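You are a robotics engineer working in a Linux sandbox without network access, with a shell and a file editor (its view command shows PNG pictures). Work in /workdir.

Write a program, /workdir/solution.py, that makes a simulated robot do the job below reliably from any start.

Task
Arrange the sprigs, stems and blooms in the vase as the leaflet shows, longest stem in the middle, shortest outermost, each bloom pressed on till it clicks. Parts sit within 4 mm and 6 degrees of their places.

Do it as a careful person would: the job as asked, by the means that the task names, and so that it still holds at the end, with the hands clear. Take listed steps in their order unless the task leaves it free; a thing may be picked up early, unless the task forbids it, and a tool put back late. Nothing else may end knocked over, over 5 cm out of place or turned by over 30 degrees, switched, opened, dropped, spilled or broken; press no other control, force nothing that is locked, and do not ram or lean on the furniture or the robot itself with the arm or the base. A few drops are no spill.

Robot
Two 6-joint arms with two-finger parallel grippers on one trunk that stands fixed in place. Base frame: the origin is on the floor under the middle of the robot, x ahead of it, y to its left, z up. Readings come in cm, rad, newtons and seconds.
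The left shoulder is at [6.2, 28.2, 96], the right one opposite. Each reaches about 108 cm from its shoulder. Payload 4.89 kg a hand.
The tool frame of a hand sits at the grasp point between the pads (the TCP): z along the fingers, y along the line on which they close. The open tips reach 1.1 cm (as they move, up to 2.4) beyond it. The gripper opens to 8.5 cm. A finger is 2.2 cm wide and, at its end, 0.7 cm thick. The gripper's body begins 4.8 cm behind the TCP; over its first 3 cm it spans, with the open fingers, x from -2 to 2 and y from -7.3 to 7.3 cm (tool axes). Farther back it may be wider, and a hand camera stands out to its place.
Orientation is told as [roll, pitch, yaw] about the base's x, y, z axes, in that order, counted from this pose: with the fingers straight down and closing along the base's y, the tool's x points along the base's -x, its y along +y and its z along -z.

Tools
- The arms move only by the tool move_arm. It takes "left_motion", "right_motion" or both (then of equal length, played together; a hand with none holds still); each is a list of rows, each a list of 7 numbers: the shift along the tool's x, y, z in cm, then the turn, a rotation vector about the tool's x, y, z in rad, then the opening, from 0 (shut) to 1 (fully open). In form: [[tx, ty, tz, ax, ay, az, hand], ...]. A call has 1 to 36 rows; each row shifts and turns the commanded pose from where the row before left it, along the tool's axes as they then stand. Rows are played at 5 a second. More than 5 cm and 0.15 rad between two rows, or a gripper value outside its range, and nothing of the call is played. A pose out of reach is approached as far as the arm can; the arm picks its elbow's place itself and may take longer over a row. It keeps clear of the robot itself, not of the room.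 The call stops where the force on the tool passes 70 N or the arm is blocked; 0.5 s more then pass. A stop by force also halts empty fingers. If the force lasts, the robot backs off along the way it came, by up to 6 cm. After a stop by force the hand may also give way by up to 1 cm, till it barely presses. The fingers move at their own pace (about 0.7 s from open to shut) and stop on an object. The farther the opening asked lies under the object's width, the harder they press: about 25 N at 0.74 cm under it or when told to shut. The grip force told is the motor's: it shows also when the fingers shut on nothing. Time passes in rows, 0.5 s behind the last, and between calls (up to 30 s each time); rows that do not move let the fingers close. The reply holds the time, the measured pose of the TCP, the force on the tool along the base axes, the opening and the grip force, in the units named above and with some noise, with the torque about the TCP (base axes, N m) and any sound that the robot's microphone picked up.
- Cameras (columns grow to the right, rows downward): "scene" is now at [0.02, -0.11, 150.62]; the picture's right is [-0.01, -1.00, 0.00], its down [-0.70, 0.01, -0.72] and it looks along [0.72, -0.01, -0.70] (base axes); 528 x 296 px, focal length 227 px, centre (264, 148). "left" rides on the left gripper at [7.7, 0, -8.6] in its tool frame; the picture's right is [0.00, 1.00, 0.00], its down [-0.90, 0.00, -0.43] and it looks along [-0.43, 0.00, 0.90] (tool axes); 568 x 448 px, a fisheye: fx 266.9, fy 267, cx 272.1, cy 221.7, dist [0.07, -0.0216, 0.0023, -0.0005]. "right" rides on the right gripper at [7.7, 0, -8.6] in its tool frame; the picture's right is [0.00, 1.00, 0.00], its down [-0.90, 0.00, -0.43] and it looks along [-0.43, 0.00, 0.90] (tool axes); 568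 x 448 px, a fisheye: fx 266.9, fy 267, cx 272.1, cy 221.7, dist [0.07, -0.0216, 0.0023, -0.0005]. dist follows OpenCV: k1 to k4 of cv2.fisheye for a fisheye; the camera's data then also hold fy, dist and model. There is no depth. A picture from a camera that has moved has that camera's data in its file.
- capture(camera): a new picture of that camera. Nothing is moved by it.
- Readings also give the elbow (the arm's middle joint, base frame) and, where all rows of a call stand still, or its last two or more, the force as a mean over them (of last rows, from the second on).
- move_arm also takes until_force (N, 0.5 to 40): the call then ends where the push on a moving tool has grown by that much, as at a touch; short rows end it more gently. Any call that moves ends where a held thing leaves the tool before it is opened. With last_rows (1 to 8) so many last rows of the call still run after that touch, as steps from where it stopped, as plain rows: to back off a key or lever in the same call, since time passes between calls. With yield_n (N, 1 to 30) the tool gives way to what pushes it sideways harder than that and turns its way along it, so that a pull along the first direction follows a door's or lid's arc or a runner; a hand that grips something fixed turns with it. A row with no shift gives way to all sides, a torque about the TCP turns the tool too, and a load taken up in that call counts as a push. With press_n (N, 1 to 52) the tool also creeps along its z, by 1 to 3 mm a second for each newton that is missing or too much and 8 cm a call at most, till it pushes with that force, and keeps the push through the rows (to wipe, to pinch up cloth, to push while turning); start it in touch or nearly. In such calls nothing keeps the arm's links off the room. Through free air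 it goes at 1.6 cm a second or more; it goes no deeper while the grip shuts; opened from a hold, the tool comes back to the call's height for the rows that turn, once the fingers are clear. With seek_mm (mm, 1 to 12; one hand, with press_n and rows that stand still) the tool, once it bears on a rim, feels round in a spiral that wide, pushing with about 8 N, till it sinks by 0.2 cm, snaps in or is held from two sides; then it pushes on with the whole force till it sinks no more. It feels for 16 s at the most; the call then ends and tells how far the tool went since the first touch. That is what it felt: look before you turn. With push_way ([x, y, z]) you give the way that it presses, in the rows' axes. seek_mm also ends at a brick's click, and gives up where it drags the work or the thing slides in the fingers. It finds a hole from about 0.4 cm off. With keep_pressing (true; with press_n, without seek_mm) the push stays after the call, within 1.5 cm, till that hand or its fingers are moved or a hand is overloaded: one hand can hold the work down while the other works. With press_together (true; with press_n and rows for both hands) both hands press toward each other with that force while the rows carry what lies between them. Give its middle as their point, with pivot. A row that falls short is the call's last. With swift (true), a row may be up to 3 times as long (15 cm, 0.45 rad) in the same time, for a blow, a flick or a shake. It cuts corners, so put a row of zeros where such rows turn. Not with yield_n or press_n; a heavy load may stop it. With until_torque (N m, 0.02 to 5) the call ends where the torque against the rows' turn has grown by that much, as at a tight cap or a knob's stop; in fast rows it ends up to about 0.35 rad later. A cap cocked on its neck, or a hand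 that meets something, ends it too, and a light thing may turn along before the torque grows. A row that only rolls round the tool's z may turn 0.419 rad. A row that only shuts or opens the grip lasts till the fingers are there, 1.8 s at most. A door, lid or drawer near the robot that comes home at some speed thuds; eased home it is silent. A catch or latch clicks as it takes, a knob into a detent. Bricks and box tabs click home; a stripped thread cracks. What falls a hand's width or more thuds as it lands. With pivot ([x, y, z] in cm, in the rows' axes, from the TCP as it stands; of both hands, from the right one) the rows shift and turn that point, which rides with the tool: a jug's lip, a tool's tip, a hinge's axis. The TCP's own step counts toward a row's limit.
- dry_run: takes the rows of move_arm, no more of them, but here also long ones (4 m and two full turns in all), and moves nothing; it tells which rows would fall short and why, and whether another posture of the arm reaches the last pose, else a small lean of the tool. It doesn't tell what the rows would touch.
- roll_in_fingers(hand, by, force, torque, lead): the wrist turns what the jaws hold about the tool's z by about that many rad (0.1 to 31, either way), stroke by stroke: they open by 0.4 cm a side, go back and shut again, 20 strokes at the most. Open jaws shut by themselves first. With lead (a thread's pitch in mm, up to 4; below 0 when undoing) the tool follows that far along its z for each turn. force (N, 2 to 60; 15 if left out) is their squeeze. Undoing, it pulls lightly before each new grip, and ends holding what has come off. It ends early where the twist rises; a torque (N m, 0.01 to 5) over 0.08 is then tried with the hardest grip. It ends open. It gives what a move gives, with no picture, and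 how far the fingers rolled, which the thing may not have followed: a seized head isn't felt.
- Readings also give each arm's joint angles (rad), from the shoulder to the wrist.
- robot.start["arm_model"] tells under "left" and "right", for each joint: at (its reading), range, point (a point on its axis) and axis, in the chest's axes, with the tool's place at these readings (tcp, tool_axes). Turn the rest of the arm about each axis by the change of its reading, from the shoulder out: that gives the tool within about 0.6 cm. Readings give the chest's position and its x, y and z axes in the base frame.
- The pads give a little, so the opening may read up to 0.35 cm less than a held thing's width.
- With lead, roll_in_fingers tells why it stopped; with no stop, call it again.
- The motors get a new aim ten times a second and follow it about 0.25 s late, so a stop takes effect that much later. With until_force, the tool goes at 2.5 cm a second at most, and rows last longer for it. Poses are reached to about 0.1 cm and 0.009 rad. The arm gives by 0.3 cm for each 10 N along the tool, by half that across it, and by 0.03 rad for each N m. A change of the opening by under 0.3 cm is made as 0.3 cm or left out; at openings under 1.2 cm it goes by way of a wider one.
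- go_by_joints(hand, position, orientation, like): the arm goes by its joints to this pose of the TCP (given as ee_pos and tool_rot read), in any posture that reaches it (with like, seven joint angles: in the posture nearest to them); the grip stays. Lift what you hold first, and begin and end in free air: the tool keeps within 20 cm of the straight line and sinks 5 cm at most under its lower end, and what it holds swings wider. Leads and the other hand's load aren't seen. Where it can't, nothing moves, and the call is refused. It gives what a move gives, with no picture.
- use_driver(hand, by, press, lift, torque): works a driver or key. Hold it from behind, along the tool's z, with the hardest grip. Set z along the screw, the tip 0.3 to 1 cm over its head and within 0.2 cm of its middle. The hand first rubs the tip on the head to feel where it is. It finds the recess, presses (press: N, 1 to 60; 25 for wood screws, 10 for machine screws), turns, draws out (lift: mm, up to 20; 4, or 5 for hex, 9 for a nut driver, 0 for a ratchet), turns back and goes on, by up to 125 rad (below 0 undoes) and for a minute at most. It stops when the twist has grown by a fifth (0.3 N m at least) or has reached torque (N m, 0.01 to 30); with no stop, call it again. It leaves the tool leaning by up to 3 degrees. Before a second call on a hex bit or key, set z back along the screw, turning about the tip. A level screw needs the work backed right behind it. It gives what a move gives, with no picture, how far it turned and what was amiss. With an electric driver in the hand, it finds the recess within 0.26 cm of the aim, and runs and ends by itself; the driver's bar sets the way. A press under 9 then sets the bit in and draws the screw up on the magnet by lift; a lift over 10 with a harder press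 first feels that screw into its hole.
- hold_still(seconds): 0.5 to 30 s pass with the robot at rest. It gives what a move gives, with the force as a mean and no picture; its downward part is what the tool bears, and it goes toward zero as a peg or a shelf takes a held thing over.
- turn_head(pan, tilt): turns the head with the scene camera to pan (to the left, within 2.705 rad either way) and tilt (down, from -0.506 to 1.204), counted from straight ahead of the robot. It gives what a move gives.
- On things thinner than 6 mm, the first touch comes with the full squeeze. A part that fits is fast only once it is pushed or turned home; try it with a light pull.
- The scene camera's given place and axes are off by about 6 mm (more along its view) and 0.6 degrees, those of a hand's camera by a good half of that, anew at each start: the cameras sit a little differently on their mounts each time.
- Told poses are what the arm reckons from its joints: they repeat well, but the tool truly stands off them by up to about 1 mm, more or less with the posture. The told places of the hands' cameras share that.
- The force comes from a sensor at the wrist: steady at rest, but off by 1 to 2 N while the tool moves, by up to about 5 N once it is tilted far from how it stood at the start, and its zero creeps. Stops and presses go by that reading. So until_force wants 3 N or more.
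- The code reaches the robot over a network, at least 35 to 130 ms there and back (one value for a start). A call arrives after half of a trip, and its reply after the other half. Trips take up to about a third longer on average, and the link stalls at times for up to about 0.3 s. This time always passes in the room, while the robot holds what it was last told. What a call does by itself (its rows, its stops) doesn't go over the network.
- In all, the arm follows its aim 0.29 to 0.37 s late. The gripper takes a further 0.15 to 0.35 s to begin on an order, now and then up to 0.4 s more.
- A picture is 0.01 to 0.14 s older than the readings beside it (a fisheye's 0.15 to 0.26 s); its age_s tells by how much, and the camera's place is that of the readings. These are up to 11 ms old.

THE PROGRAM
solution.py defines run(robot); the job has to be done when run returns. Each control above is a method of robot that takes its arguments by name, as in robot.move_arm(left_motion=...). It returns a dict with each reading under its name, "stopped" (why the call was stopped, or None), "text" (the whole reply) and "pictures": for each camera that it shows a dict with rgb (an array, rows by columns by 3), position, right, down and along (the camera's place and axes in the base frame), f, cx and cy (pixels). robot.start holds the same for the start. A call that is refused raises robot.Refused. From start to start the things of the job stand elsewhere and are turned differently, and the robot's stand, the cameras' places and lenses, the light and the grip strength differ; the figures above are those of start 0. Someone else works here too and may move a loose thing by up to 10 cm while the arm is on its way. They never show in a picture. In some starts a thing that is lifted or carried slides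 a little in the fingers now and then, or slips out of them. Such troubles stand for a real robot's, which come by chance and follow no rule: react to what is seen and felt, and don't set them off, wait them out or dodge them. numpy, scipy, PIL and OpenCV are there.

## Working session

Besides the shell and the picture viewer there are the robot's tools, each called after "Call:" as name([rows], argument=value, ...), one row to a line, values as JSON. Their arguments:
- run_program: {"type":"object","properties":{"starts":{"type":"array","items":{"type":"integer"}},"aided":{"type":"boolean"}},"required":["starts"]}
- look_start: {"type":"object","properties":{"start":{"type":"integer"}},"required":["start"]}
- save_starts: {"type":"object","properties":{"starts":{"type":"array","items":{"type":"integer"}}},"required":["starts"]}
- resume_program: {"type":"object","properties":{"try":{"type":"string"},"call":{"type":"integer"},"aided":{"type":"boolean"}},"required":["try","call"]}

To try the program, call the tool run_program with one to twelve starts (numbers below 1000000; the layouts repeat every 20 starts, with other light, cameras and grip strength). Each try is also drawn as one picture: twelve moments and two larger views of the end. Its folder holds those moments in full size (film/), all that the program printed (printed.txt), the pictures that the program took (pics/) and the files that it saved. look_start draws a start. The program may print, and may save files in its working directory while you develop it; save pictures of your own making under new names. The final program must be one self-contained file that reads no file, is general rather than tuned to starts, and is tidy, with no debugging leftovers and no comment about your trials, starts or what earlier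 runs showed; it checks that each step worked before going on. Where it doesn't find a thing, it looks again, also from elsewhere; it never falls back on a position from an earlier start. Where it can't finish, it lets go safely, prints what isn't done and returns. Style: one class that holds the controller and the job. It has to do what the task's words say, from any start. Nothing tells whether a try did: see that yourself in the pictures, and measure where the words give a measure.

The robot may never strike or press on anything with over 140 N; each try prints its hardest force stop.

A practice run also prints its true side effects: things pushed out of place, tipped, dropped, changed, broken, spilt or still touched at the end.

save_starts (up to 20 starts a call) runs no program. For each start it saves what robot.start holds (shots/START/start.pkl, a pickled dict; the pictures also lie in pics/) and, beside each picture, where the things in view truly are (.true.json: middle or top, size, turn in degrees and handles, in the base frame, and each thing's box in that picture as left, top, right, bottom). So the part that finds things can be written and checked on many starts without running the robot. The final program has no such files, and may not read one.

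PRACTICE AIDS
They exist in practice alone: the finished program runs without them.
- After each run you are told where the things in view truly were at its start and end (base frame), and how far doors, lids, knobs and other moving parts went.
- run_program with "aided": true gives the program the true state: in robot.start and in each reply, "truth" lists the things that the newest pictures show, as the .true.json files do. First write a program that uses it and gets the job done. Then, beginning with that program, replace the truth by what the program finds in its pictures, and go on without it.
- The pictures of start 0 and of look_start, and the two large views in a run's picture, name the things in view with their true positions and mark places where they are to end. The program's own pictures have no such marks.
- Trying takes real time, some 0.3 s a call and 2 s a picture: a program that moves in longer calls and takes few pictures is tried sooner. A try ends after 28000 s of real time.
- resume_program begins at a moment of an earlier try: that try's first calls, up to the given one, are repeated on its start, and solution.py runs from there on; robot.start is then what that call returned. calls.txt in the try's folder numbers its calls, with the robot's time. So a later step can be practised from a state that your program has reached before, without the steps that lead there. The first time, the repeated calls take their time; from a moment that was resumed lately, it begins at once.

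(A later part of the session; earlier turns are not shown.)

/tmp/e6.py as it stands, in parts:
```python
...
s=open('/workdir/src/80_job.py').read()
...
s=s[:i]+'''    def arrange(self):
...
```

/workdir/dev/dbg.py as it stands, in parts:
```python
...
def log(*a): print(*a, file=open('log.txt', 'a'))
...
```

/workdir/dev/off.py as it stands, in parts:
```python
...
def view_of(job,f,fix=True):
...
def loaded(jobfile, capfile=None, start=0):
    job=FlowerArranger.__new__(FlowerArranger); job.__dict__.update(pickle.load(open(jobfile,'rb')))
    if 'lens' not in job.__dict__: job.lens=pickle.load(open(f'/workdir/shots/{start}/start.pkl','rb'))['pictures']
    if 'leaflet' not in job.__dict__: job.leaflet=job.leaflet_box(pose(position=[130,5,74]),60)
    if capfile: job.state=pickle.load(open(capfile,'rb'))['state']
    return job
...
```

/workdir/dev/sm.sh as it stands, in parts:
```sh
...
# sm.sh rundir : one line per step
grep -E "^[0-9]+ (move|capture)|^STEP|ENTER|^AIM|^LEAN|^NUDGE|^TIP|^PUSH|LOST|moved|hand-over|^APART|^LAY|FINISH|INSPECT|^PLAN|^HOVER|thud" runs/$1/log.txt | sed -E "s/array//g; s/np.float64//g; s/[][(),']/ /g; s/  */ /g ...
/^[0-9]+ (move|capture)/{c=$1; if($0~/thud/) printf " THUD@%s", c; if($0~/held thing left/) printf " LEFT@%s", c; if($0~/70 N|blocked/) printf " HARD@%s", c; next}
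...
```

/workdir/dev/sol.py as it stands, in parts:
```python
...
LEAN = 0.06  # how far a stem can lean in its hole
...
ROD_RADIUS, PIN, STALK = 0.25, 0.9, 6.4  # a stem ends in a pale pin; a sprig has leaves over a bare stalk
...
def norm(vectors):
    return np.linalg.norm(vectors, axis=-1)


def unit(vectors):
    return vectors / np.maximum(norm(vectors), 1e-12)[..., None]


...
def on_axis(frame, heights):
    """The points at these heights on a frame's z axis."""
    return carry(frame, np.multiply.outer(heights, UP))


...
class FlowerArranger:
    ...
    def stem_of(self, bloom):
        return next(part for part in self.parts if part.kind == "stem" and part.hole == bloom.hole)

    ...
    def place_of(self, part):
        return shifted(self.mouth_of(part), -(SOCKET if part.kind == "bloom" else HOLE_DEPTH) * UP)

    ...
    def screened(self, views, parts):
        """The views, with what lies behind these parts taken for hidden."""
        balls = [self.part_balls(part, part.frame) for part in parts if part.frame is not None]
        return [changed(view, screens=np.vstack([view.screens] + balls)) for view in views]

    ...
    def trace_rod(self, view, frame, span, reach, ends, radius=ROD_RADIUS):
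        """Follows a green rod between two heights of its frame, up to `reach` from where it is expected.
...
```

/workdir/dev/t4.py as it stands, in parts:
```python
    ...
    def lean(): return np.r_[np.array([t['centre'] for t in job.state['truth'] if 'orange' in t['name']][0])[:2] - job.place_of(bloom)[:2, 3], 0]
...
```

```bash
cd /workdir && grep -E "^PLAN|^LAY|found sprig" runs/026_start61/log.txt | sed -n 4,20p | sed 's/array//g; s/np.float64//g' | cut -c1-260; echo; grep -E "^LEAN|^NUDGE|^TIP" runs/026_start67/log.txt | sed -n '8,$p' | sed 's/\[\]//' | cut -c1-170
```

```text
PLAN sprig [ 94.55 -25.96  74.95] [ 0.04 -0.03  1.  ] 1.9319772939110946 right [ 93.92 -26.75  80.15] [ 0.67  0.54 -0.51]
PLAN sprig [ 95.14 -18.03  74.93] [-0.05 -0.04  1.  ] 2.374504366959283 right [ 94.87 -19.27  80.08] [ 0.03  0.88 -0.47]
PLAN sprig [93.89 -5.14 74.47] [0.99 0.11 0.09] inf left [94.47 -4.03 74.54] [ 0.59 -0.81  0.05]
PLAN sprig [93.89 -5.14 74.47] [0.99 0.11 0.09] 2.4359040856026257 right [101.5   -4.59  77.33] [ 0.56  0.18 -0.81]
LAY []
   found sprig [94.19 -5.66 75.48] [ 0.99  0.14 -0.05] (([92.72, -5.93, 75.19]), ([0.99, 0.15, 0.03]), (0.9807692307692307))
PLAN sprig [92.72 -5.93 75.19] [0.99 0.15 0.03] inf left [93.25 -4.8  75.21] [ 0.62 -0.78  0.01]
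PLAN sprig [92.72 -5.93 75.19] [0.99 0.15 0.03] 2.1571394801525132 right [100.66  -4.96  77.22] [ 0.5   0.19 -0.84]
LAY []
   found sprig [91.73 -4.25 74.26] [0.99 0.04 0.12] (([91.73, -4.28, 74.31]), ([0.99, 0.05, 0.11]), (1.0))
PLAN sprig [91.73 -4.28 74.31] [0.99 0.05 0.11] inf left [92.37 -3.21 74.38] [ 0.54 -0.84  0.05]
PLAN sprig [91.73 -4.28 74.31] [0.99 0.05 0.11] 2.0971057176479073 right [99.53 -3.86 76.98] [ 0.59  0.03 -0.81]
LAY []
   found sprig [91.63 -4.65 74.36] [0.9  0.42 0.08] (([91.7 , -4.61, 74.32]), ([0.9 , 0.42, 0.1 ]), (1.0))
PLAN sprig [91.7  -4.61 74.32] [0.9  0.42 0.1 ] 12.686473719327264 right [93.01 -4.   76.51] [ 0.32  0.15 -0.93]
PLAN short [88.47 45.52 76.5 ] [0.96 0.27 0.  ] 2.5880439778410453 left [91.98 46.52 77.82] [ 0.  0. -1.]
PLAN short [90.95 36.85 76.44] [0.96 0.28 0.01] 2.9023555772741014 left [94.45 37.85 77.77] [ 0.01  0.   -1.  ]

LEAN purple [ 0.1  -0.02  0.  ]  [74.6   8.64]
LEAN orange [ 0.11 -0.13 -0.  ]  [77.45  5.89]
LEAN pink [ 0.13 -0.52 -0.  ]  [83.28  0.41]
NUDGE right 0.8731805520927607 awry 0.04060386162568108 [-0.29  0.96 -0.  ] [-0.02  0.05 -1.  ] [-0.01  0.03  0.  ] 0
LEAN pink [-0.    0.06  0.  ]  [83.28  0.41]
LEAN red [ 0.03 -0.05  0.  ]  [71.62 11.37]
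LEAN yellow [-0.04 -0.65 -0.  ]  [80.36  3.15]
NUDGE left 0.6478451422862144 awry 0.0010203617679232294 [ 0.06  1.   -0.  ] [ 0.    0.05 -1.  ] [0.   0.03 0.  ] 0
LEAN yellow [ 0.04 -0.02  0.  ]  [80.36  3.15]
LEAN purple [-0. -0.  0.]  [74.54  8.63]
LEAN orange [ 0.39 -0.59 -0.  ]  [77.45  5.89]
NUDGE left 0.8461952734359333 awry 0.06090908617658919 [-0.6  0.8 -0. ] [-0.03  0.04 -1.  ] [-0.  0.  0.] 0
LEAN orange [ 0.06 -0.05  0.  ]  [77.45  5.89]
LEAN pink [0.02 0.05 0.  ]  [83.28  0.41]
LEAN red [ 0.05 -0.05  0.  ]  [71.62 11.37]
LEAN yellow [-0.   -0.66 -0.  ]  [80.36  3.15]
NUDGE left 0.790974488323634 awry 0.048976569478706426 [ 0.06  1.   -0.  ] [ 0.    0.05 -1.  ] [0.   0.03 0.  ] 0
LEAN yellow [0.05 0.05 0.  ]  [80.36  3.15]
LEAN purple [ 0.06  0.05 -0.  ]  [74.54  8.63]
LEAN orange [ 0.09 -0.98 -0.  ]  [77.45  5.89]
NUDGE right 0.7136109838667972 awry 0.029251625103511935 [-0.12  0.99 -0.  ] [-0.01  0.05 -1.  ] [-0.01  0.08  0.  ] 0
LEAN orange [0.19 0.2  0.  ]  [77.45  5.89]
NUDGE left 0.6062353634016395 awry 0.007025117795894859 [-0.68 -0.73 -0.  ] [-0.04 -0.04 -1.  ] [0.08 0.08 0.  ] 0
LEAN orange [ 0.19 -0.77 -0.  ]  [77.45  5.89]
NUDGE left 0.6920308864906014 awry 0.05316430388524022 [-0.29  0.96 -0.  ] [-0.02  0.05 -1.  ] [-0.01  0.03  0.  ] 0
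LEAN orange [0.06 0.01 0.  ]  [77.45  5.89]
LEAN pink [0.02 0.05 0.  ]  [83.28  0.41]
LEAN red [-0.02 -0.08  0.  ]  [71.62 11.37]
LEAN yellow [-0.01 -0.67 -0.  ]  [80.36  3.15]
NUDGE left 0.7803340530343654 awry 0.04583417282586567 [ 0.06  1.   -0.  ] [ 0.    0.05 -1.  ] [0.   0.03 0.  ] 0
LEAN yellow [-0.    0.02  0.  ]  [80.36  3.15]
LEAN purple [0.16 0.12 0.  ]  [74.54  8.63]
LEAN orange [ 0.28 -0.7  -0.  ]  [77.45  5.89]
NUDGE left 0.9169843643993311 awry 0.08541576507663264 [-0.45  0.89 -0.  ] [-0.02  0.05 -1.  ] [-0.01  0.02  0.  ] 0
LEAN orange [ 0.31 -0.71 -0.  ]  [77.45  5.89]
NUDGE left 0.8365723476231606 awry 0.059573847379510596 [-0.45  0.89 -0.  ] [-0.02  0.05 -1.  ] [-0.01  0.02  0.  ] [ 0.05 -0.11  0.  ]
LEAN orange [-0.   -0.02  0.  ]  [77.45  5.89]
LEAN pink [-0.03  0.03  0.  ]  [83.28  0.41]
LEAN red [ 0.06 -0.04  0.  ]  [71.62 11.37]
LEAN yellow [ 0.03 -0.01  0.  ]  [80.36  3.15]
LEAN purple [0.08 0.05 0.  ]  [74.54  8.63]
LEAN orange [0.02 0.08 0.  ]  [77.45  5.89]
```

```bash
cd /workdir && cat > /tmp/v11.py <<'EOF'
import sys; sys.path.insert(0,'/workdir/dev')
from off import *
d='/workdir/runs/'+sys.argv[1]; a,b=int(sys.argv[2]),int(sys.argv[3])
job=loaded(sorted(glob.glob(d+'/job*.pkl'))[-1])
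for p in job.parts: p.placed=True; p.in_hand=None; p.frame=job.place_of(p)
for f in sorted(glob.glob(d+'/c[0-9]*.pkl')):
    n=int(f[-7:-4])
    if not a<=n<=b: continue
    v=view_of(job,f); out=[]
    for name in sys.argv[4:]:
        bl=next(p for p in job.parts if p.name==name); st=job.stem_of(bl); pl=job.place_of(st); top=st.length-PIN
        w=job.screened([v],[p for p in job.parts if p.hole!=st.hole and p.kind!='sprig'])[0]
        t=job.trace_rod(w,pl,(4.3,top-.3),(0.45,0.3+LEAN*top),[])
        if t:
            nrm=unit(np.cross(t[0][1],t[1][1])); nrm*=np.sign(nrm[1])
            out.append('%s n=(%.1f,%.1f) %+.2f'%(name,nrm[0],nrm[1],(t[0][0]-on_axis(pl,st.length+1.1))@nrm))
        else: out.append(name+' -'.ljust(19))
    print(n,v.hand[0],v.state['time'],' | '.join(out))
EOF
python3 /tmp/v11.py 026_start67 425 632 yellow orange
```

```text
425 r 1054.5 yellow n=(-0.4,0.9) -0.65 | orange n=(-0.6,0.8) -0.79
427 r 1059.5 yellow n=(0.3,0.9) -0.62 | orange n=(0.2,1.0) -0.42
429 r 1064.8 yellow n=(-0.9,0.5) -0.32 | orange n=(-0.9,0.3) -0.52
431 r 1070.8 yellow n=(0.3,1.0) -0.64 | orange n=(0.2,1.0) -0.44
441 l 1099.9 yellow n=(-1.0,0.3) -0.03 | orange n=(-0.9,0.4) -0.63
443 l 1105.7 yellow n=(0.3,1.0) +0.08 | orange n=(0.2,1.0) -0.41
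445 l 1108.3 yellow n=(-0.2,1.0) +0.05 | orange n=(-0.3,1.0) -0.64
447 l 1113.6 yellow n=(-0.8,0.6) -0.03 | orange n=(-0.9,0.3) -0.58
449 l 1115.7 yellow n=(-0.8,0.5) -0.04 | orange n=(-1.0,0.3) -0.60
451 l 1121.8 yellow n=(-0.1,1.0) +0.01 | orange n=(-0.2,1.0) -0.64
459 l 1144.3 yellow n=(1.0,0.1) -0.02 | orange n=(1.0,0.0) +0.08
461 l 1153.2 yellow n=(-0.1,1.0) -0.69 | orange n=(-0.3,1.0) +0.01
463 l 1155.6 yellow n=(-0.0,1.0) -0.70 | orange n=(-0.2,1.0) +0.02
465 l 1162.9 yellow n=(1.0,0.1) -0.02 | orange n=(-1.0,0.0) -0.11
468 r 1170.6 yellow n=(0.6,0.8) -0.75 | orange n=(0.6,0.8) -1.70
470 r 1176.1 yellow n=(-0.7,0.7) -0.45 | orange n=(-0.9,0.5) +0.00
472 r 1179.7 yellow n=(-0.4,0.9) -0.60 | orange n=(-0.6,0.8) +0.02
474 r 1187.0 yellow -                  | orange -                 
476 r 1193.9 yellow n=(-0.6,0.8) -0.69 | orange n=(-0.8,0.7) -0.16
478 r 1200.3 yellow n=(0.4,0.9) -0.63 | orange n=(0.3,1.0) +0.02
480 r 1205.8 yellow n=(-0.9,0.5) -0.35 | orange n=(-0.9,0.3) -0.03
482 r 1210.3 yellow n=(0.3,1.0) -0.63 | orange n=(0.1,1.0) +0.10
494 l 1239.1 yellow n=(-1.0,0.3) -0.05 | orange n=(-0.9,0.4) -0.49
496 l 1244.9 yellow n=(0.3,1.0) +0.13 | orange n=(0.2,1.0) -0.74
498 l 1247.5 yellow n=(-0.0,1.0) +0.08 | orange n=(-0.2,1.0) -0.84
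500 l 1252.8 yellow -                  | orange n=(-1.0,0.3) -0.42
502 l 1255.1 yellow n=(-0.8,0.5) -0.03 | orange n=(-1.0,0.3) -0.40
504 l 1261.2 yellow n=(-0.1,1.0) +0.03 | orange n=(-0.2,1.0) -0.91
513 r 1285.0 yellow n=(-0.9,0.5) -0.34 | orange n=(-1.0,0.3) -0.12
515 r 1288.8 yellow n=(-0.1,1.0) -0.71 | orange n=(-0.3,1.0) +0.16
524 l 1313.4 yellow n=(-0.1,1.0) -0.70 | orange n=(-0.2,1.0) -0.76
526 l 1321.5 yellow n=(1.0,0.1) -0.04 | orange n=(1.0,0.0) +0.22
535 l 1345.5 yellow n=(1.0,0.1) -0.05 | orange n=(-1.0,0.0) -0.06
537 l 1352.7 yellow n=(-0.1,1.0) -0.69 | orange n=(-0.3,1.0) +0.06
539 l 1355.0 yellow n=(-0.0,1.0) -0.72 | orange n=(-0.2,1.0) +0.07
541 l 1359.8 yellow n=(0.9,0.5) -0.27 | orange n=(0.9,0.5) +0.03
544 r 1366.5 yellow n=(-0.9,0.5) -0.28 | orange n=(-1.0,0.2) +0.01
546 r 1371.3 yellow n=(0.2,1.0) -0.73 | orange n=(0.0,1.0) +0.07
548 r 1374.6 yellow n=(-0.4,0.9) -0.60 | orange n=(-0.7,0.8) +0.08
551 r 1384.1 yellow -                  | orange -                 
553 r 1391.4 yellow -                  | orange n=(-0.5,0.8) +0.04
555 r 1396.6 yellow n=(0.3,0.9) -0.68 | orange n=(0.2,1.0) +0.06
557 r 1401.4 yellow n=(-0.9,0.5) -0.36 | orange n=(-0.9,0.3) +0.01
559 r 1405.5 yellow n=(0.3,1.0) -0.66 | orange n=(0.1,1.0) +0.06
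569 l 1431.7 yellow n=(-1.0,0.3) -0.00 | orange n=(-0.9,0.4) -0.56
571 l 1437.5 yellow n=(0.3,1.0) +0.10 | orange n=(0.2,1.0) -0.56
573 l 1440.2 yellow n=(-0.1,1.0) +0.08 | orange n=(-0.2,1.0) -0.70
575 l 1445.4 yellow -                  | orange n=(-0.9,0.3) -0.57
577 l 1447.7 yellow n=(-0.8,0.5) -0.03 | orange n=(-1.0,0.3) -0.52
579 l 1453.7 yellow n=(-0.1,1.0) +0.02 | orange n=(-0.2,1.0) -0.73
588 l 1478.0 yellow n=(1.0,0.1) +0.11 | orange n=(1.0,0.0) +0.33
590 l 1485.2 yellow n=(-0.1,1.0) -0.01 | orange n=(-0.2,1.0) -0.73
600 l 1511.0 yellow n=(1.0,0.1) +0.09 | orange n=(1.0,0.0) -0.01
602 l 1519.7 yellow n=(-0.1,1.0) -0.03 | orange n=(-0.3,1.0) +0.02
604 l 1522.2 yellow n=(-0.1,1.0) -0.00 | orange n=(-0.2,1.0) -0.00
606 l 1527.1 yellow n=(0.9,0.5) +0.05 | orange n=(0.9,0.5) -0.03
609 r 1533.8 yellow n=(-0.9,0.4) -0.01 | orange n=(-1.0,0.2) +0.08
611 r 1539.0 yellow n=(0.2,1.0) -0.02 | orange n=(0.0,1.0) +0.05
613 r 1542.6 yellow n=(-0.2,1.0) +0.06 | orange n=(-0.4,0.9) +0.11
615 r 1548.7 yellow n=(1.0,0.1) -0.06 | orange n=(1.0,0.2) -0.04
617 r 1552.2 yellow n=(-0.6,0.8) -0.10 | orange n=(-0.8,0.6) +0.02
619 r 1559.7 yellow n=(0.4,0.9) -0.01 | orange n=(0.3,1.0) -0.01
621 r 1566.4 yellow n=(-0.9,0.5) -0.02 | orange n=(-1.0,0.3) +0.09
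623 r 1571.7 yellow n=(0.3,1.0) +0.06 | orange n=(0.1,1.0) +0.03
625 r 1575.7 yellow n=(-0.2,1.0) -0.04 | orange n=(-0.3,0.9) -0.01
627 r 1583.2 yellow n=(1.0,0.3) +0.15 | orange n=(0.9,0.4) -0.03
629 r 1591.0 yellow n=(-0.1,1.0) +0.01 | orange n=(-0.3,1.0) +0.08
631 r 1594.8 yellow n=(-0.9,0.4) -0.05 | orange n=(-1.0,0.3) +0.05
```

```bash
cd /workdir && cat > /tmp/v12.py <<'EOF'
import glob,re,numpy as np
rows=[]
for d in sorted(glob.glob('/workdir/runs/02[456]_start*')):
    st={}; cur=None; touches=0
    for l in open(d+'/log.txt'):
        m=re.match(r'LEAN (\w+) \[([^\]]*)\]',l)
        if l.startswith(('NUDGE','   ENTER','PUSH')): touches+=1
        if m:
            cur=m[1]; lean=np.array(m[2].split(),float)[:2]; s=st.setdefault(cur,{})
            if 'after' in s and touches>s['t']:
                fell=np.linalg.norm(lean)>0.38
                if fell or not s.get('done'):
                    rows.append((cur,s['after']@s['way'],s['before'],fell,(lean@s['way'])/np.linalg.norm(lean),d[-2:]))
                s['done']=True
                if fell: s.clear()
            if 'way' in s and 'after' not in s:
                if np.linalg.norm(lean)<0.3: s['after']=lean; s['t']=touches
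                else: s.clear()
            s['last']=np.linalg.norm(lean)
        m=re.match(r'NUDGE \w+ \S+ awry \S+ \[([^\]]*)\]',l)
        if m: st[cur]={'way':np.array(m[1].split(),float)[:2],'before':st[cur]['last']}
for grp in (('pink','red'),('yellow','purple'),('orange',)):
    r=[x for x in rows if x[0] in grp]
    print(grp,len(r),'fell',sum(x[3] for x in r),'cos',np.sort([round(x[4],1) for x in r if x[3]]))
    for lo,hi in ((-.4,-.1),(-.1,-.03),(-.03,.03),(.03,.1),(.1,.4)):
        q=[x for x in r if lo<=x[1]<hi]; print('   ',lo,hi,len(q),'back',sum(x[3] and x[4]<-.5 for x in q),'other',sum(x[3] and x[4]>=-.5 for x in q))
EOF
python3 /tmp/v12.py
```

```text
('pink', 'red') 48 fell 13 cos [-1.  -1.  -1.  -0.9 -0.9 -0.7 -0.3 -0.   0.2  0.5  0.6  0.8  0.9]
    -0.4 -0.1 3 back 2 other 0
    -0.1 -0.03 5 back 0 other 1
    -0.03 0.03 10 back 2 other 2
    0.03 0.1 13 back 2 other 0
    0.1 0.4 17 back 0 other 4
('yellow', 'purple') 68 fell 20 cos [-1.  -1.  -1.  -1.  -1.  -1.  -0.9 -0.8 -0.7 -0.7 -0.6 -0.6 -0.6 -0.5
 -0.   0.   0.1  0.2  0.5  0.9]
    -0.4 -0.1 6 back 2 other 0
    -0.1 -0.03 5 back 0 other 1
    -0.03 0.03 13 back 3 other 1
    0.03 0.1 22 back 6 other 3
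    0.1 0.4 22 back 2 other 2
('orange',) 22 fell 12 cos [-1.  -1.  -1.  -1.  -0.9 -0.7 -0.5 -0.1 -0.   0.2  0.2  0.7]
    -0.4 -0.1 3 back 2 other 0
    -0.1 -0.03 5 back 4 other 0
    -0.03 0.03 1 back 1 other 0
    0.03 0.1 4 back 0 other 1
    0.1 0.4 9 back 0 other 4/tmp/v12.py:13: RuntimeWarning: invalid value encountered in scalar divide
  rows.append((cur,s['after']@s['way'],s['before'],fell,(lean@s['way'])/np.linalg.norm(lean),d[-2:]))
```

```bash
cd /workdir && wc -l src/* && cat src/00_head* src/10_init* src/20_arms*
```

```text
   134 src/00_head.py
    67 src/10_init.py
   311 src/20_arms.py
   163 src/30_cam.py
   105 src/40_vase.py
   105 src/45_boards.py
   124 src/50_rod.py
    65 src/52_bloom.py
   116 src/55_parts.py
   149 src/60_track.py
   154 src/70_plan.py
   500 src/80_job.py
     2 src/99_run.py
  1995 total
"""Arranges sprigs, stems and blooms in the vase as the leaflet shows.

Lengths are in cm and angles in rad. A pose is a 4 x 4 matrix in the base frame.
A part is a line: its foot, and the axis that points up once it stands in the vase.
"""
from types import SimpleNamespace

import cv2
import numpy as np
from scipy import ndimage
from scipy.optimize import least_squares
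from scipy.spatial import cKDTree
from scipy.spatial.transform import Rotation

HANDS = ("left", "right")
OTHER = {"left": "right", "right": "left"}
AHEAD, LEFT, UP = np.eye(3)

# The arm (right one; the left is its mirror image) and the gripper.
SHOULDER = np.array([6.0, -42.0, 96.0])
UPPER_ARM, FOREARM, WRIST_SIDE, WRIST_AHEAD, TOOL = 42.5, 39.2, 13.4, 10.0, 24.2
JOINT_LOW = np.array([-1.2, -1.0, 0.22, -0.9, 0.4, -3.0])
JOINT_HIGH = np.array([1.4, 1.85, 2.6, 4.5, 2.74, 3.0])
PARKED = np.array([-0.1, -0.1, 1.75, 1.85, 1.57, -0.1])
FULL_GAP = 8.5
LINKS, BODY = slice(None, 14), slice(-14, None)  # among an arm's balls: those of its links and of the gripper's body

# How the hands move.
MARGIN = 1.8  # the clearance on the way from place to place
ROW_SHIFT, ROW_TURN = 4.7, 0.143
JAW_PLAY, IDLE_GAP = 1.4, 1.9  # how much wider than a part the fingers open, and how far when idle
APPROACH, LIFT, HOVER = 5.5, 5.0, 1.5
HAND_OVER_COST = 2.0
TOUCH_FORCE, ROD_FORCE, PRESS_FORCE, PUSH_FORCE = 3.3, 6.0, 19.0, 33.0
NUDGE_GAP, NUDGE_RUN = 3.4, 1.8
PATIENCE = 3600  # seconds after which no new attempt is begun

# The kit.
USUAL_TABLE = 75.0  # a first guess at the table's height
TALLEST, LYING = 12.0, 6.0  # how high loose parts can stand and lie
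VASE_HALF = np.array([10.0, 3.8, 3.25])
HOLES = np.array([[x, 1.8, 0] for x in (-8, -4, 0, 4, 8)] + [[x, -2.2, 0] for x in (-6, 0, 6)])
HOLE_DEPTH, HOLE_PLAY, SOCKET = 4.0, 0.15, 0.8
LEAN = 0.06  # how far a stem can lean in its hole
STROKES = {"sprig": 2.6, "stem": 2.4, "bloom": SOCKET}  # how far the hand brings a part in
BOARD_TOP = 0.9
ROD_RADIUS, PIN, STALK = 0.25, 0.9, 6.4  # a stem ends in a pale pin; a sprig has leaves over a bare stalk
LENGTHS = {"sprig": 10.9, "bloom": 3.8, "short": 11.3, "medium": 14.3, "long": 17.3}
CUP = np.array([[1.25, 1.68, 1.82, 2.1, 2.45, 2.9, 3.25, 3.6, 3.75],  # a bloom's heights and radii
                [0.7, 1.88, 2.1, 2.28, 2.33, 2.26, 2.05, 1.63, 1.2]]).T
CUP_MIDDLE, CUP_RADIUS, NECK_RADIUS = 2.55, 2.43, 0.425
UPRIGHT = 0.26  # how far off its place a bloom may be left
COLOURS = {  # hue and its tolerance in degrees, least saturation
    "green": (130, 50, 0.22), "red": (0, 10, 0.5), "orange": (18, 12, 0.52),
    "yellow": (42, 18, 0.52), "pink": (-20, 20, 0.3), "purple": (-93, 20, 0.3)}
LEAFLET = [  # the leaflet's steps in their order: kind, name and hole
    ("sprig", "sprig", 6), ("sprig", "sprig", 5), ("sprig", "sprig", 7),
    ("stem", "short", 0), ("stem", "short", 4), ("bloom", "pink", 0), ("bloom", "red", 4),
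    ("stem", "medium", 1), ("stem", "medium", 3), ("bloom", "yellow", 1), ("bloom", "purple", 3),
    ("stem", "long", 2), ("bloom", "orange", 2)]
WORKPLACE = np.array([[54.0, -56.0], [122.0, 68.0]])  # the corners of the area that is searched


def norm(vectors):
    return np.linalg.norm(vectors, axis=-1)


def unit(vectors):
    return vectors / np.maximum(norm(vectors), 1e-12)[..., None]


def pose(rotation=np.eye(3), position=np.zeros(3)):
    rotation, position = np.asarray(rotation), np.asarray(position)
    result = np.zeros(np.broadcast_shapes(rotation.shape[:-2], position.shape[:-1]) + (4, 4))
    result[..., :3, :3], result[..., :3, 3], result[..., 3, 3] = rotation, position, 1
    return result


def carry(frame, points):
    """Points given in a frame (or in each of several), seen from outside it."""
    moved = np.atleast_2d(points) @ np.swapaxes(frame[..., :3, :3], -1, -2) + frame[..., None, :3, 3]
    return moved[..., 0, :] if np.ndim(points) == 1 else moved


def shifted(frame, by):
    return pose(frame[..., :3, :3], frame[..., :3, 3] + by)


def turn(vector):
    return Rotation.from_rotvec(vector).as_matrix()


def swing(start, end):
    """The least rotation that takes one direction into another."""
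    normal = np.cross(start, end)
    return turn(unit(normal) * np.arctan2(norm(normal), start @ end))


def angle(a, b):
    return np.arccos(np.clip(np.sum(a * b, axis=-1), -1, 1))


def turn_between(a, b):
    """The angles between the rotations of poses."""
    return Rotation.from_matrix(np.swapaxes(a[..., :3, :3], -1, -2) @ b[..., :3, :3]).magnitude()


def line_frame(foot, axis):
    """A pose with its origin at the foot and its z along the axis."""
    side = unit(np.cross(UP if abs(axis[2]) < 0.9 else AHEAD, axis))
    return pose(np.c_[side, np.cross(axis, side), axis], foot)


def on_axis(frame, heights):
    """The points at these heights on a frame's z axis."""
    return carry(frame, np.multiply.outer(heights, UP))


def changed(thing, **values):
    return SimpleNamespace(**{**vars(thing), **values})


def combinations(*values):
    return [grid.ravel() for grid in np.meshgrid(*values, indexing="ij")]


def distances(a, b):
    squares = (a * a).sum(-1)[..., :, None] + (b * b).sum(-1)[..., None, :] - 2 * a @ np.swapaxes(b, -1, -2)
    return np.sqrt(np.maximum(squares, 0))


class FlowerArranger:
    """The controller of both arms, their cameras, and the job."""

    def __init__(self, robot):
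        self.robot = robot
        self.state = robot.start
        self.random = np.random.default_rng(0)
        self.opening = {hand: min(self.gap(hand) / FULL_GAP, 1.0) for hand in HANDS}
        self.held = dict.fromkeys(HANDS)
        self.lens = {hand: robot.start["pictures"][hand] for hand in HANDS}
        self.mount = {hand: np.linalg.inv(self.tool(hand)) @ self.told_frame(self.lens[hand]) for hand in HANDS}
        self.lens_fix = {hand: np.eye(4) for hand in HANDS}
        self.table = USUAL_TABLE
        self.unexplored = TALLEST
        self.leaflet = self.leaflet_box(pose(position=[90, 5, self.table]), 60)
        self.vase = None
        self.boards = {}
        self.clicked = False
        self.parts = [SimpleNamespace(kind=kind, name=name, hole=hole, length=LENGTHS.get(name, LENGTHS["bloom"]),
                                      frame=None, in_hand=None, last_seen=None, placed=False, clicked=False,
                                      upright=False, misses=[], by_leaves=False, grips=None, put_costs=None)
                      for kind, name, hole in LEAFLET]

    # ---------------------------------------------------------------- the things' shapes

    @staticmethod
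    def part_balls(part, frame):
        """Balls that cover a part."""
        if part.kind == "bloom":
            around = np.arange(10) * np.pi / 5
            balls = [(1.45 * np.cos(a), 1.45 * np.sin(a), 2.65, 1.02) for a in around]
            balls += [(0, 0, 0.4, 0.45), (0, 0, 1.1, 0.55), (0, 0, 2.5, 1.3)]
        elif part.kind == "sprig":
            balls = [(0, 0, height, 0.3) for height in np.arange(0.25, STALK, 0.5)]
            balls += [(0, 0, 7.2, 0.9), (0, 0, 8.6, 1.9), (0, 0, 9.8, 1.3)]
        else:
            balls = [(0, 0, height, 0.32) for height in np.linspace(0.25, part.length - 0.25, int(part.length / 0.6))]
        balls = np.array(balls, float)
        return np.c_[carry(frame, balls[:, :3]), balls[:, 3]]

    def stem_of(self, bloom):
        return next(part for part in self.parts if part.kind == "stem" and part.hole == bloom.hole)

    def mouth_of(self, part):
        """A part's frame as it is about to go into its hole or onto its stem."""
        height = self.stem_of(part).length - HOLE_DEPTH if part.kind == "bloom" else 0
        return self.vase @ pose(position=HOLES[part.hole] + height * UP)

    def place_of(self, part):
        return shifted(self.mouth_of(part), -(SOCKET if part.kind == "bloom" else HOLE_DEPTH) * UP)

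    def over_table(self, points):
        """How far points lie inside the stretch of the table that the boards mark out."""
        blooms, stems = (self.boards[name][0][0][:3, 3] for name in ("blooms", "stems"))
        x, y = points[..., 0], points[..., 1]
        return np.min([x - blooms[0] + 11, y - blooms[1] + 13, stems[1] + 13 - y], axis=0)

    @staticmethod
    def leaflet_box(foot, half_width=21.0):
        """A box that covers the leaflet, which leans back from the middle of its foot along that pose's x."""
        half = np.array([9.0, half_width, 14.3])
        return foot @ pose(turn(0.35 * LEFT)) @ pose(position=half * [1, 0, 1]), half

    def boxes(self):
        """The leaflet, the boards with their rails, and the vase as boxes: poses and half sizes."""
        boxes = [self.leaflet] + [box for board in self.boards.values() for box in board]
        if self.vase is not None:
            boxes.append((shifted(self.vase, -VASE_HALF[2] * UP), VASE_HALF))
        return boxes

    # ---------------------------------------------------------------- the arms' geometry

    @staticmethod
    def forward(hand, joints):
        """For rows of joint angles: the tool's poses, and balls (x, y, z, radius) that cover the links."""
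        q = np.atleast_2d(joints).T[..., None]
        out = np.cos(q[0]) * AHEAD + np.sin(q[0]) * LEFT
        side = np.cross(UP, out)

        def leaning(by):
            return np.sin(by) * out + np.cos(by) * UP

        elbow = SHOULDER + UPPER_ARM * leaning(q[1])
        wrist = elbow + FOREARM * leaning(q[1] + q[2])
        pitch = q[1] + q[2] - q[3]
        link = leaning(pitch + np.pi / 2)
        knee = wrist + WRIST_SIDE * side
        z = np.cos(q[4]) * side - np.sin(q[4]) * leaning(pitch)
        x = -np.cos(q[5]) * link - np.sin(q[5]) * np.cross(z, link)
        tool = pose(np.stack([x, np.cross(z, x), z], -1), knee + WRIST_AHEAD * link + TOOL * z)
        balls = [(elbow + (wrist - elbow) * t, 6.5 - 1.5 * t) for t in np.linspace(0, 1, 9)]
        balls += [(elbow + 13.8 * side, 8.0), (wrist + 6 * side, 4.8), (knee, 5.0),
                  (knee - 3.5 * link, 4.8), (knee + 5 * link, 4.6)]
        links = np.stack([np.c_[centre, np.full(len(centre), radius)] for centre, radius in balls], 1)
        if hand == "left":
            mirror = np.array([1.0, -1.0, 1.0, 1.0])
            return tool * mirror * mirror[:, None], links * mirror
        return tool, links

    @staticmethod
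    def inverse(hand, tools):
        """The joint angles for each pose of the tool, NaN where it is out of reach."""
        tools = np.reshape(tools, (-1, 4, 4))
        if hand == "left":
            mirror = np.array([1.0, -1.0, 1.0, 1.0])
            tools = tools * mirror * mirror[:, None]
        x, z = tools[:, :3, 0], tools[:, :3, 2]
        centre = tools[:, :3, 3] - TOOL * z - SHOULDER
        with np.errstate(invalid="ignore"):
            base = np.arctan2(centre[:, 1], centre[:, 0]) - np.arcsin(WRIST_SIDE / np.hypot(*centre[:, :2].T))
            out = np.c_[np.cos(base), np.sin(base), 0 * base]
            pitch = np.arctan2(-(z * out).sum(1), -z[:, 2])
            link = np.cos(pitch)[:, None] * out - np.sin(pitch)[:, None] * UP
            wrist = centre - WRIST_AHEAD * link
            far, high = (wrist * out).sum(1), wrist[:, 2]
            elbow = np.arccos((far ** 2 + high ** 2 - UPPER_ARM ** 2 - FOREARM ** 2) / (2 * UPPER_ARM * FOREARM))
            lift = np.arctan2(far, high) - np.arctan2(FOREARM * np.sin(elbow), UPPER_ARM + FOREARM * np.cos(elbow))
            roll = np.arctan2((x * np.cross(link, z)).sum(1), -(x * link).sum(1))
            joints = np.c_[base, lift, elbow, lift + elbow - pitch, angle(z, np.cross(UP, out)), roll]
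            joints[~np.all((joints > JOINT_LOW) & (joints < JOINT_HIGH), axis=1)] = np.nan
        return joints

    @staticmethod
    def strain(joints):
        """How far postures are from an easy one."""
        return np.abs(joints - PARKED) @ [0, 0, 0.1, 0.3, 0.3, 0.15]

    @staticmethod
    def tip_reach(gap):
        """How far the finger tips lie beyond the TCP."""
        return np.sqrt(5.72 ** 2 - (gap / 2 - 0.55) ** 2) - 3.32

    def hand_balls(self, gap):
        """Balls in the tool's frame that cover the gripper and, as the last four, its camera."""
        tip, pad = self.tip_reach(gap), gap / 2
        finger = [(0.75, pad + 0.37, tip - 0.35, 0.38), (0.25, pad + 0.37, tip - 0.35, 0.38)]
        finger += [(0.45, pad + 0.68, tip - back, 0.7) for back in (1.3, 2.3, 3.3)]
        finger += [(0.5, pad + 0.9, tip - 4.6, 1.0), (0.8, pad / 2 + 1.2, tip / 2 - 5.7, 1.15),
                   (0.0, 2.0, -7.2, 2.4), (0.9, 0.0, -6.1, 1.4)]
        finger += map(tuple, np.linspace((0.55, pad + 2.3, tip - 5.1, 1.08), (0.75, 5.9, -7.3, 1.35), 5))
        balls = {(sx * x, sy * y, z, radius) for x, y, z, radius in finger for sx in (-1, 1) for sy in (-1, 1)}
        body = [(0, 0, z, radius) for z, radius in ((-11.2, 4.1), (-15, 4.2), (-19.5, 4.6), (-24.2, 5), (-27.7, 4.8))]
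        body += [(-4.3, y, z, 1.8) for y in (-0.9, 0.9) for z in (-9.5, -11.5)] + [(5, 0, -11.8, 1.8)]
        camera = [(x, y, z, 2.0) for x, z in ((7.4, -10.4), (9.2, -9.5)) for y in (-1, 1)]
        return np.array(sorted(balls) + body + camera)

    def arm_balls(self, hand, joints, gap=None, load=True):
        """For rows of joint angles: all balls of the arm, the hand and, if asked, what it holds."""
        tools, links = self.forward(hand, joints)
        local = self.hand_balls(self.gap(hand) if gap is None else gap)
        if load and self.held[hand]:
            local = np.vstack([self.part_balls(self.held[hand], self.held[hand].in_hand), local])
        radii = np.broadcast_to(local[:, 3:], (len(tools), len(local), 1))
        return np.concatenate([links, np.concatenate([carry(tools, local[:, :3]), radii], -1)], 1)

    # ---------------------------------------------------------------- clearances

    @staticmethod
    def between(balls, others):
        """The least distance between two sets of balls, for each row of sets."""
        if not others.shape[-2]:
            return np.full(len(balls), np.inf)
        balls, others = balls.astype(np.float32), others.astype(np.float32)
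        others = np.broadcast_to(others, (len(balls),) + others.shape[-2:])
        least = []
        for first in range(0, len(balls), 64):
            a, b = balls[first:first + 64], others[first:first + 64]
            origin = a[:, -1:, :3]
            gaps = distances(a[..., :3] - origin, b[..., :3] - origin) - a[..., 3, None] - b[:, None, :, 3]
            least.append(gaps.min((1, 2)))
        return np.concatenate(least) if least else np.zeros(0)

    @staticmethod
    def from_box(balls, frame, half):
        beyond = np.abs(carry(np.linalg.inv(frame), balls[..., :3])) - half
        return norm(np.maximum(beyond, 0)) + np.minimum(beyond.max(-1), 0) - balls[..., 3]

    def from_fixtures(self, balls):
        """The distance from the boxes, and from the table or the unexplored space over it."""
        gaps = balls[..., 2] - self.table - self.unexplored - balls[..., 3]
        for frame, half in self.boxes():
            gaps = np.minimum(gaps, self.from_box(balls, frame, half))
        return gaps.min(-1)

    def standing_balls(self, without=()):
        """The balls of all parts whose places are known and that no hand holds."""
        balls = [self.part_balls(part, part.frame) for part in self.parts
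                 if part.frame is not None and not any(part is skipped for skipped in without)]
        return np.vstack(balls + [np.zeros((0, 4))])

    def links_apart(self, arm, other):
        """The least distance between the links of either arm and all of the other one."""
        return np.minimum(self.between(arm[:, LINKS], other), self.between(arm, other[:, LINKS]))

    def from_things(self, balls, without=()):
        return np.minimum(self.from_fixtures(balls), self.between(balls, self.standing_balls(without)))

    def room(self, postures):
        """The clearance of both arms (rows of 2 x 6 angles) from the things and from each other.

        The hands also have to stay ahead of the trunk, and what they hold over the table.
        """
        arms, gaps = [], []
        for index, hand in enumerate(HANDS):
            still = not np.ptp(postures[:, index], axis=0).any()
            arm = self.arm_balls(hand, postures[:1 if still else None, index])
            gap = np.minimum(self.from_things(arm), arm[:, LINKS.stop:, 0].min(1) - 20)
            if self.held[hand]:
                gap = np.minimum(gap, MARGIN + self.over_table(arm[:, LINKS.stop + 6]))
            arms.append(arm)
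            gaps.append(gap)
        gaps.append(self.between(*sorted(arms, key=len, reverse=True)) - 0.5)
        return np.stack(np.broadcast_arrays(*gaps), 1)

    # ---------------------------------------------------------------- moving

    def tool(self, hand):
        rotation = Rotation.from_euler("xyz", self.state[hand + "_tool_rot"]).as_matrix()
        return pose(rotation * [-1, 1, -1], self.state[hand + "_ee_pos"])

    def joints(self, hand):
        return np.delete(self.state[hand + "_joint angles"], 2)

    def gap(self, hand):
        return self.state[hand + "_finger_gap"]

    def rows(self, hand, tools):
        """Rows that lead from the present pose through the given ones."""
        path = np.concatenate([[self.tool(hand)], tools])
        steps = np.linalg.inv(path[:-1]) @ path[1:]
        turns = Rotation.from_matrix(steps[:, :3, :3]).as_rotvec()
        return np.c_[steps[:, :3, 3], turns, np.full(len(steps), self.opening[hand])].tolist()

    def play(self, motions, rest=0, **options):
        """Plays rows for one or both hands. Tells whether they ran without a stop."""
        motions = {hand: rows + [[0.0] * 6 + [self.opening[hand]]] * rest for hand, rows in motions.items()}
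        for first in range(0, max(map(len, motions.values())), 36):
            try:
                self.state = self.robot.move_arm(
                    **{hand + "_motion": rows[first:first + 36] for hand, rows in motions.items()}, **options)
            except self.robot.Refused:
                return False
            heard = [line for line in self.state["text"].splitlines() if line.startswith("heard")]
            self.clicked |= any("snap" in line or "click" in line for line in heard)
            if self.state["stopped"]:
                return False
        return True

    def straight(self, hand, goal, step=ROW_SHIFT):
        """Evenly spaced poses on the straight way from the tool to a goal."""
        start = self.tool(hand)
        shift = goal[:3, 3] - start[:3, 3]
        twist = Rotation.from_matrix(goal[:3, :3] @ start[:3, :3].T).as_rotvec()
        count = int(max(norm(shift) / step, norm(twist) / ROW_TURN)) + 1
        share = np.arange(1, count + 1)[:, None] / count
        return pose(turn(share * twist) @ start[:3, :3], start[:3, 3] + share * shift)

    def slide(self, hand, goal, step=ROW_SHIFT, rest=0, **options):
        return self.play({hand: self.rows(hand, self.straight(hand, goal, step))}, rest, **options)

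    def settle(self, hand, goal, point=np.zeros(3)):
        """Brings a point of the tool exactly to where a near goal has it. Tells whether it got there.

        The arm leaves out very small steps, so each correction goes by way of a short rise.
        """
        free = self.slide(hand, goal, 0.7, rest=1)
        for corrections_left in range(5, -1, -1):
            off = carry(goal, point) - carry(self.tool(hand), point)
            log('   settle', off)
            if not free or not corrections_left or norm(off[:2]) < 0.045:
                break
            free = self.play({hand: self.rows(hand, shifted(self.tool(hand), 0.7 * off + [0.35 * UP, 0 * UP]))}, rest=1)
        return free and norm(off) < 0.3

    def set_gap(self, hand, gap):
        opening = float(np.clip(gap / FULL_GAP, 0, 1))
        if opening != self.opening[hand]:
            self.opening[hand] = opening
            self.play({hand: []}, rest=1)

    def spaced(self, start, end, fineness=1):
        """Postures on the line between two, as far apart as a row may go."""
        share = np.linspace(0, 1, 25)
        line = start + share[:, None, None] * (end - start)
        cost = np.abs(np.diff(line, axis=0)).max((1, 2)) / 0.2
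        for index, hand in enumerate(HANDS):
            tools = self.forward(hand, line[:, index])[0]
            cost = np.maximum(cost, norm(np.diff(tools[:, :3, 3], axis=0)) / ROW_SHIFT)
            cost = np.maximum(cost, turn_between(tools[:-1], tools[1:]) / ROW_TURN)
        total = np.r_[0, np.cumsum(cost + 1e-9)]
        marks = np.linspace(0, total[-1], int(total[-1] * fineness) + 2)[1:]
        return start + np.interp(marks, total, share)[:, None, None] * (end - start)

    def route(self, start, goal, effort):
        """Corner postures of a free way for both arms, or None. An arm that is at its goal stays there."""
        ends = np.array([start, goal])
        end_room = self.room(ends)
        moving = np.abs(goal - start).max(1) > 1e-6

        def free_part(a, b):
            line = self.spaced(a, b, 3)
            away = np.abs(line[:, None] - ends).max(3)
            away = np.concatenate([away, away.max(2, keepdims=True)], 2)
            needed = np.minimum(MARGIN, (end_room - 0.15 + 4 * away).min(1))
            fine = np.all(self.room(line) >= needed, axis=1)
            return line if fine.all() else line[:fine.argmin()]

        def free(a, b):
            line = free_part(a, b)
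            return len(line) > 0 and np.allclose(line[-1], b)

        if free(start, goal):
            return [goal]
        trees = [[[end]] + [[end, step] for step in self.retreats(end, moving) if free(end, step)] for end in ends]
        joined = sorted(((a, b) for a in trees[0] for b in trees[1]),
                        key=lambda pair: np.abs(np.diff(pair[0] + pair[1][::-1], axis=0)).max((1, 2)).sum())
        way = next((a + b[::-1] for a, b in joined if free(a[-1], b[-1])), None)
        for attempt in range(effort):
            if way:
                break
            mix = self.random.dirichlet([0.6, 0.6, 0.6], 2)
            aim = mix[:, :1] * start + mix[:, 1:2] * goal + mix[:, 2:] * PARKED + self.random.normal(0, 0.25, (2, 6))
            aim = np.where(moving[:, None], np.clip(aim, JOINT_LOW + 0.1, JOINT_HIGH - 0.1), start)
            grown = {}
            for side in (attempt % 2, 1 - attempt % 2):
                branch = min(trees[side], key=lambda way: np.abs(way[-1] - aim).sum())
                line = free_part(branch[-1], aim)
                if len(line) < 2:
                    break
                grown[side] = branch + [line[-1]]
                trees[side].append(grown[side])
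                if len(grown) == 2 and np.allclose(line[-1], aim):
                    way = grown[0] + grown[1][-2::-1]
                aim = line[-1]
        if not way:
            return None
        corners, at = [], 0
        while at < len(way) - 1:
            at = next(later for later in range(len(way) - 1, at, -1) if later == at + 1 or free(way[at], way[later]))
            corners.append(way[at])
        return corners

    def retreats(self, posture, moving):
        """Postures with the moving hands drawn back or raised."""
        options = []
        for back, rise in ((0, 7), (6, 0), (5, 9), (12, 3), (9, 17), (20, 10)):
            option = posture.copy()
            for index in np.flatnonzero(moving):
                tool = self.backed(self.forward(HANDS[index], posture[index])[0][0], back)
                tries = self.inverse(HANDS[index], shifted(tool, rise * UP - np.outer((0, 3, 6, 10), AHEAD)))
                option[index] = next((joints for joints in tries if np.isfinite(joints[0])), option[index])
            if np.any(option != posture):
                options.append(option)
        return options

    def travel(self, goals, rest=1, effort=400):
        """Brings one or both hands to joint angles by a free way. Tells whether they got there."""
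        start = np.array([self.joints(hand) for hand in HANDS])
        goal = np.array([goals.get(hand, start[index]) for index, hand in enumerate(HANDS)])
        corners = self.route(start, goal, effort)
        if corners is None:
            return False
        legs = [self.spaced(a, b) for a, b in zip([start] + corners, corners)]
        line = np.concatenate([np.concatenate([leg, leg[-1:]]) for leg in legs])[:-1]
        tools = {hand: self.forward(hand, line[:, index])[0] for index, hand in enumerate(HANDS) if hand in goals}
        if not self.play({hand: self.rows(hand, way) for hand, way in tools.items()}, rest):
            return False
        return all(norm(self.tool(hand)[:3, 3] - way[-1, :3, 3]) < 1 for hand, way in tools.items())

    def park(self, hand):
        """Takes a hand out of the way."""
        return np.abs(self.joints(hand) - PARKED).max() < 0.45 or self.travel({hand: PARKED})

    def bring(self, hand, joints):
        """Brings one hand to joint angles with the other one out of the way."""
        self.park(OTHER[hand])
        return self.travel({hand: joints}, rest=2)

    def bring_to(self, hand, tool):
        return self.bring(hand, self.inverse(hand, tool)[0])
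```

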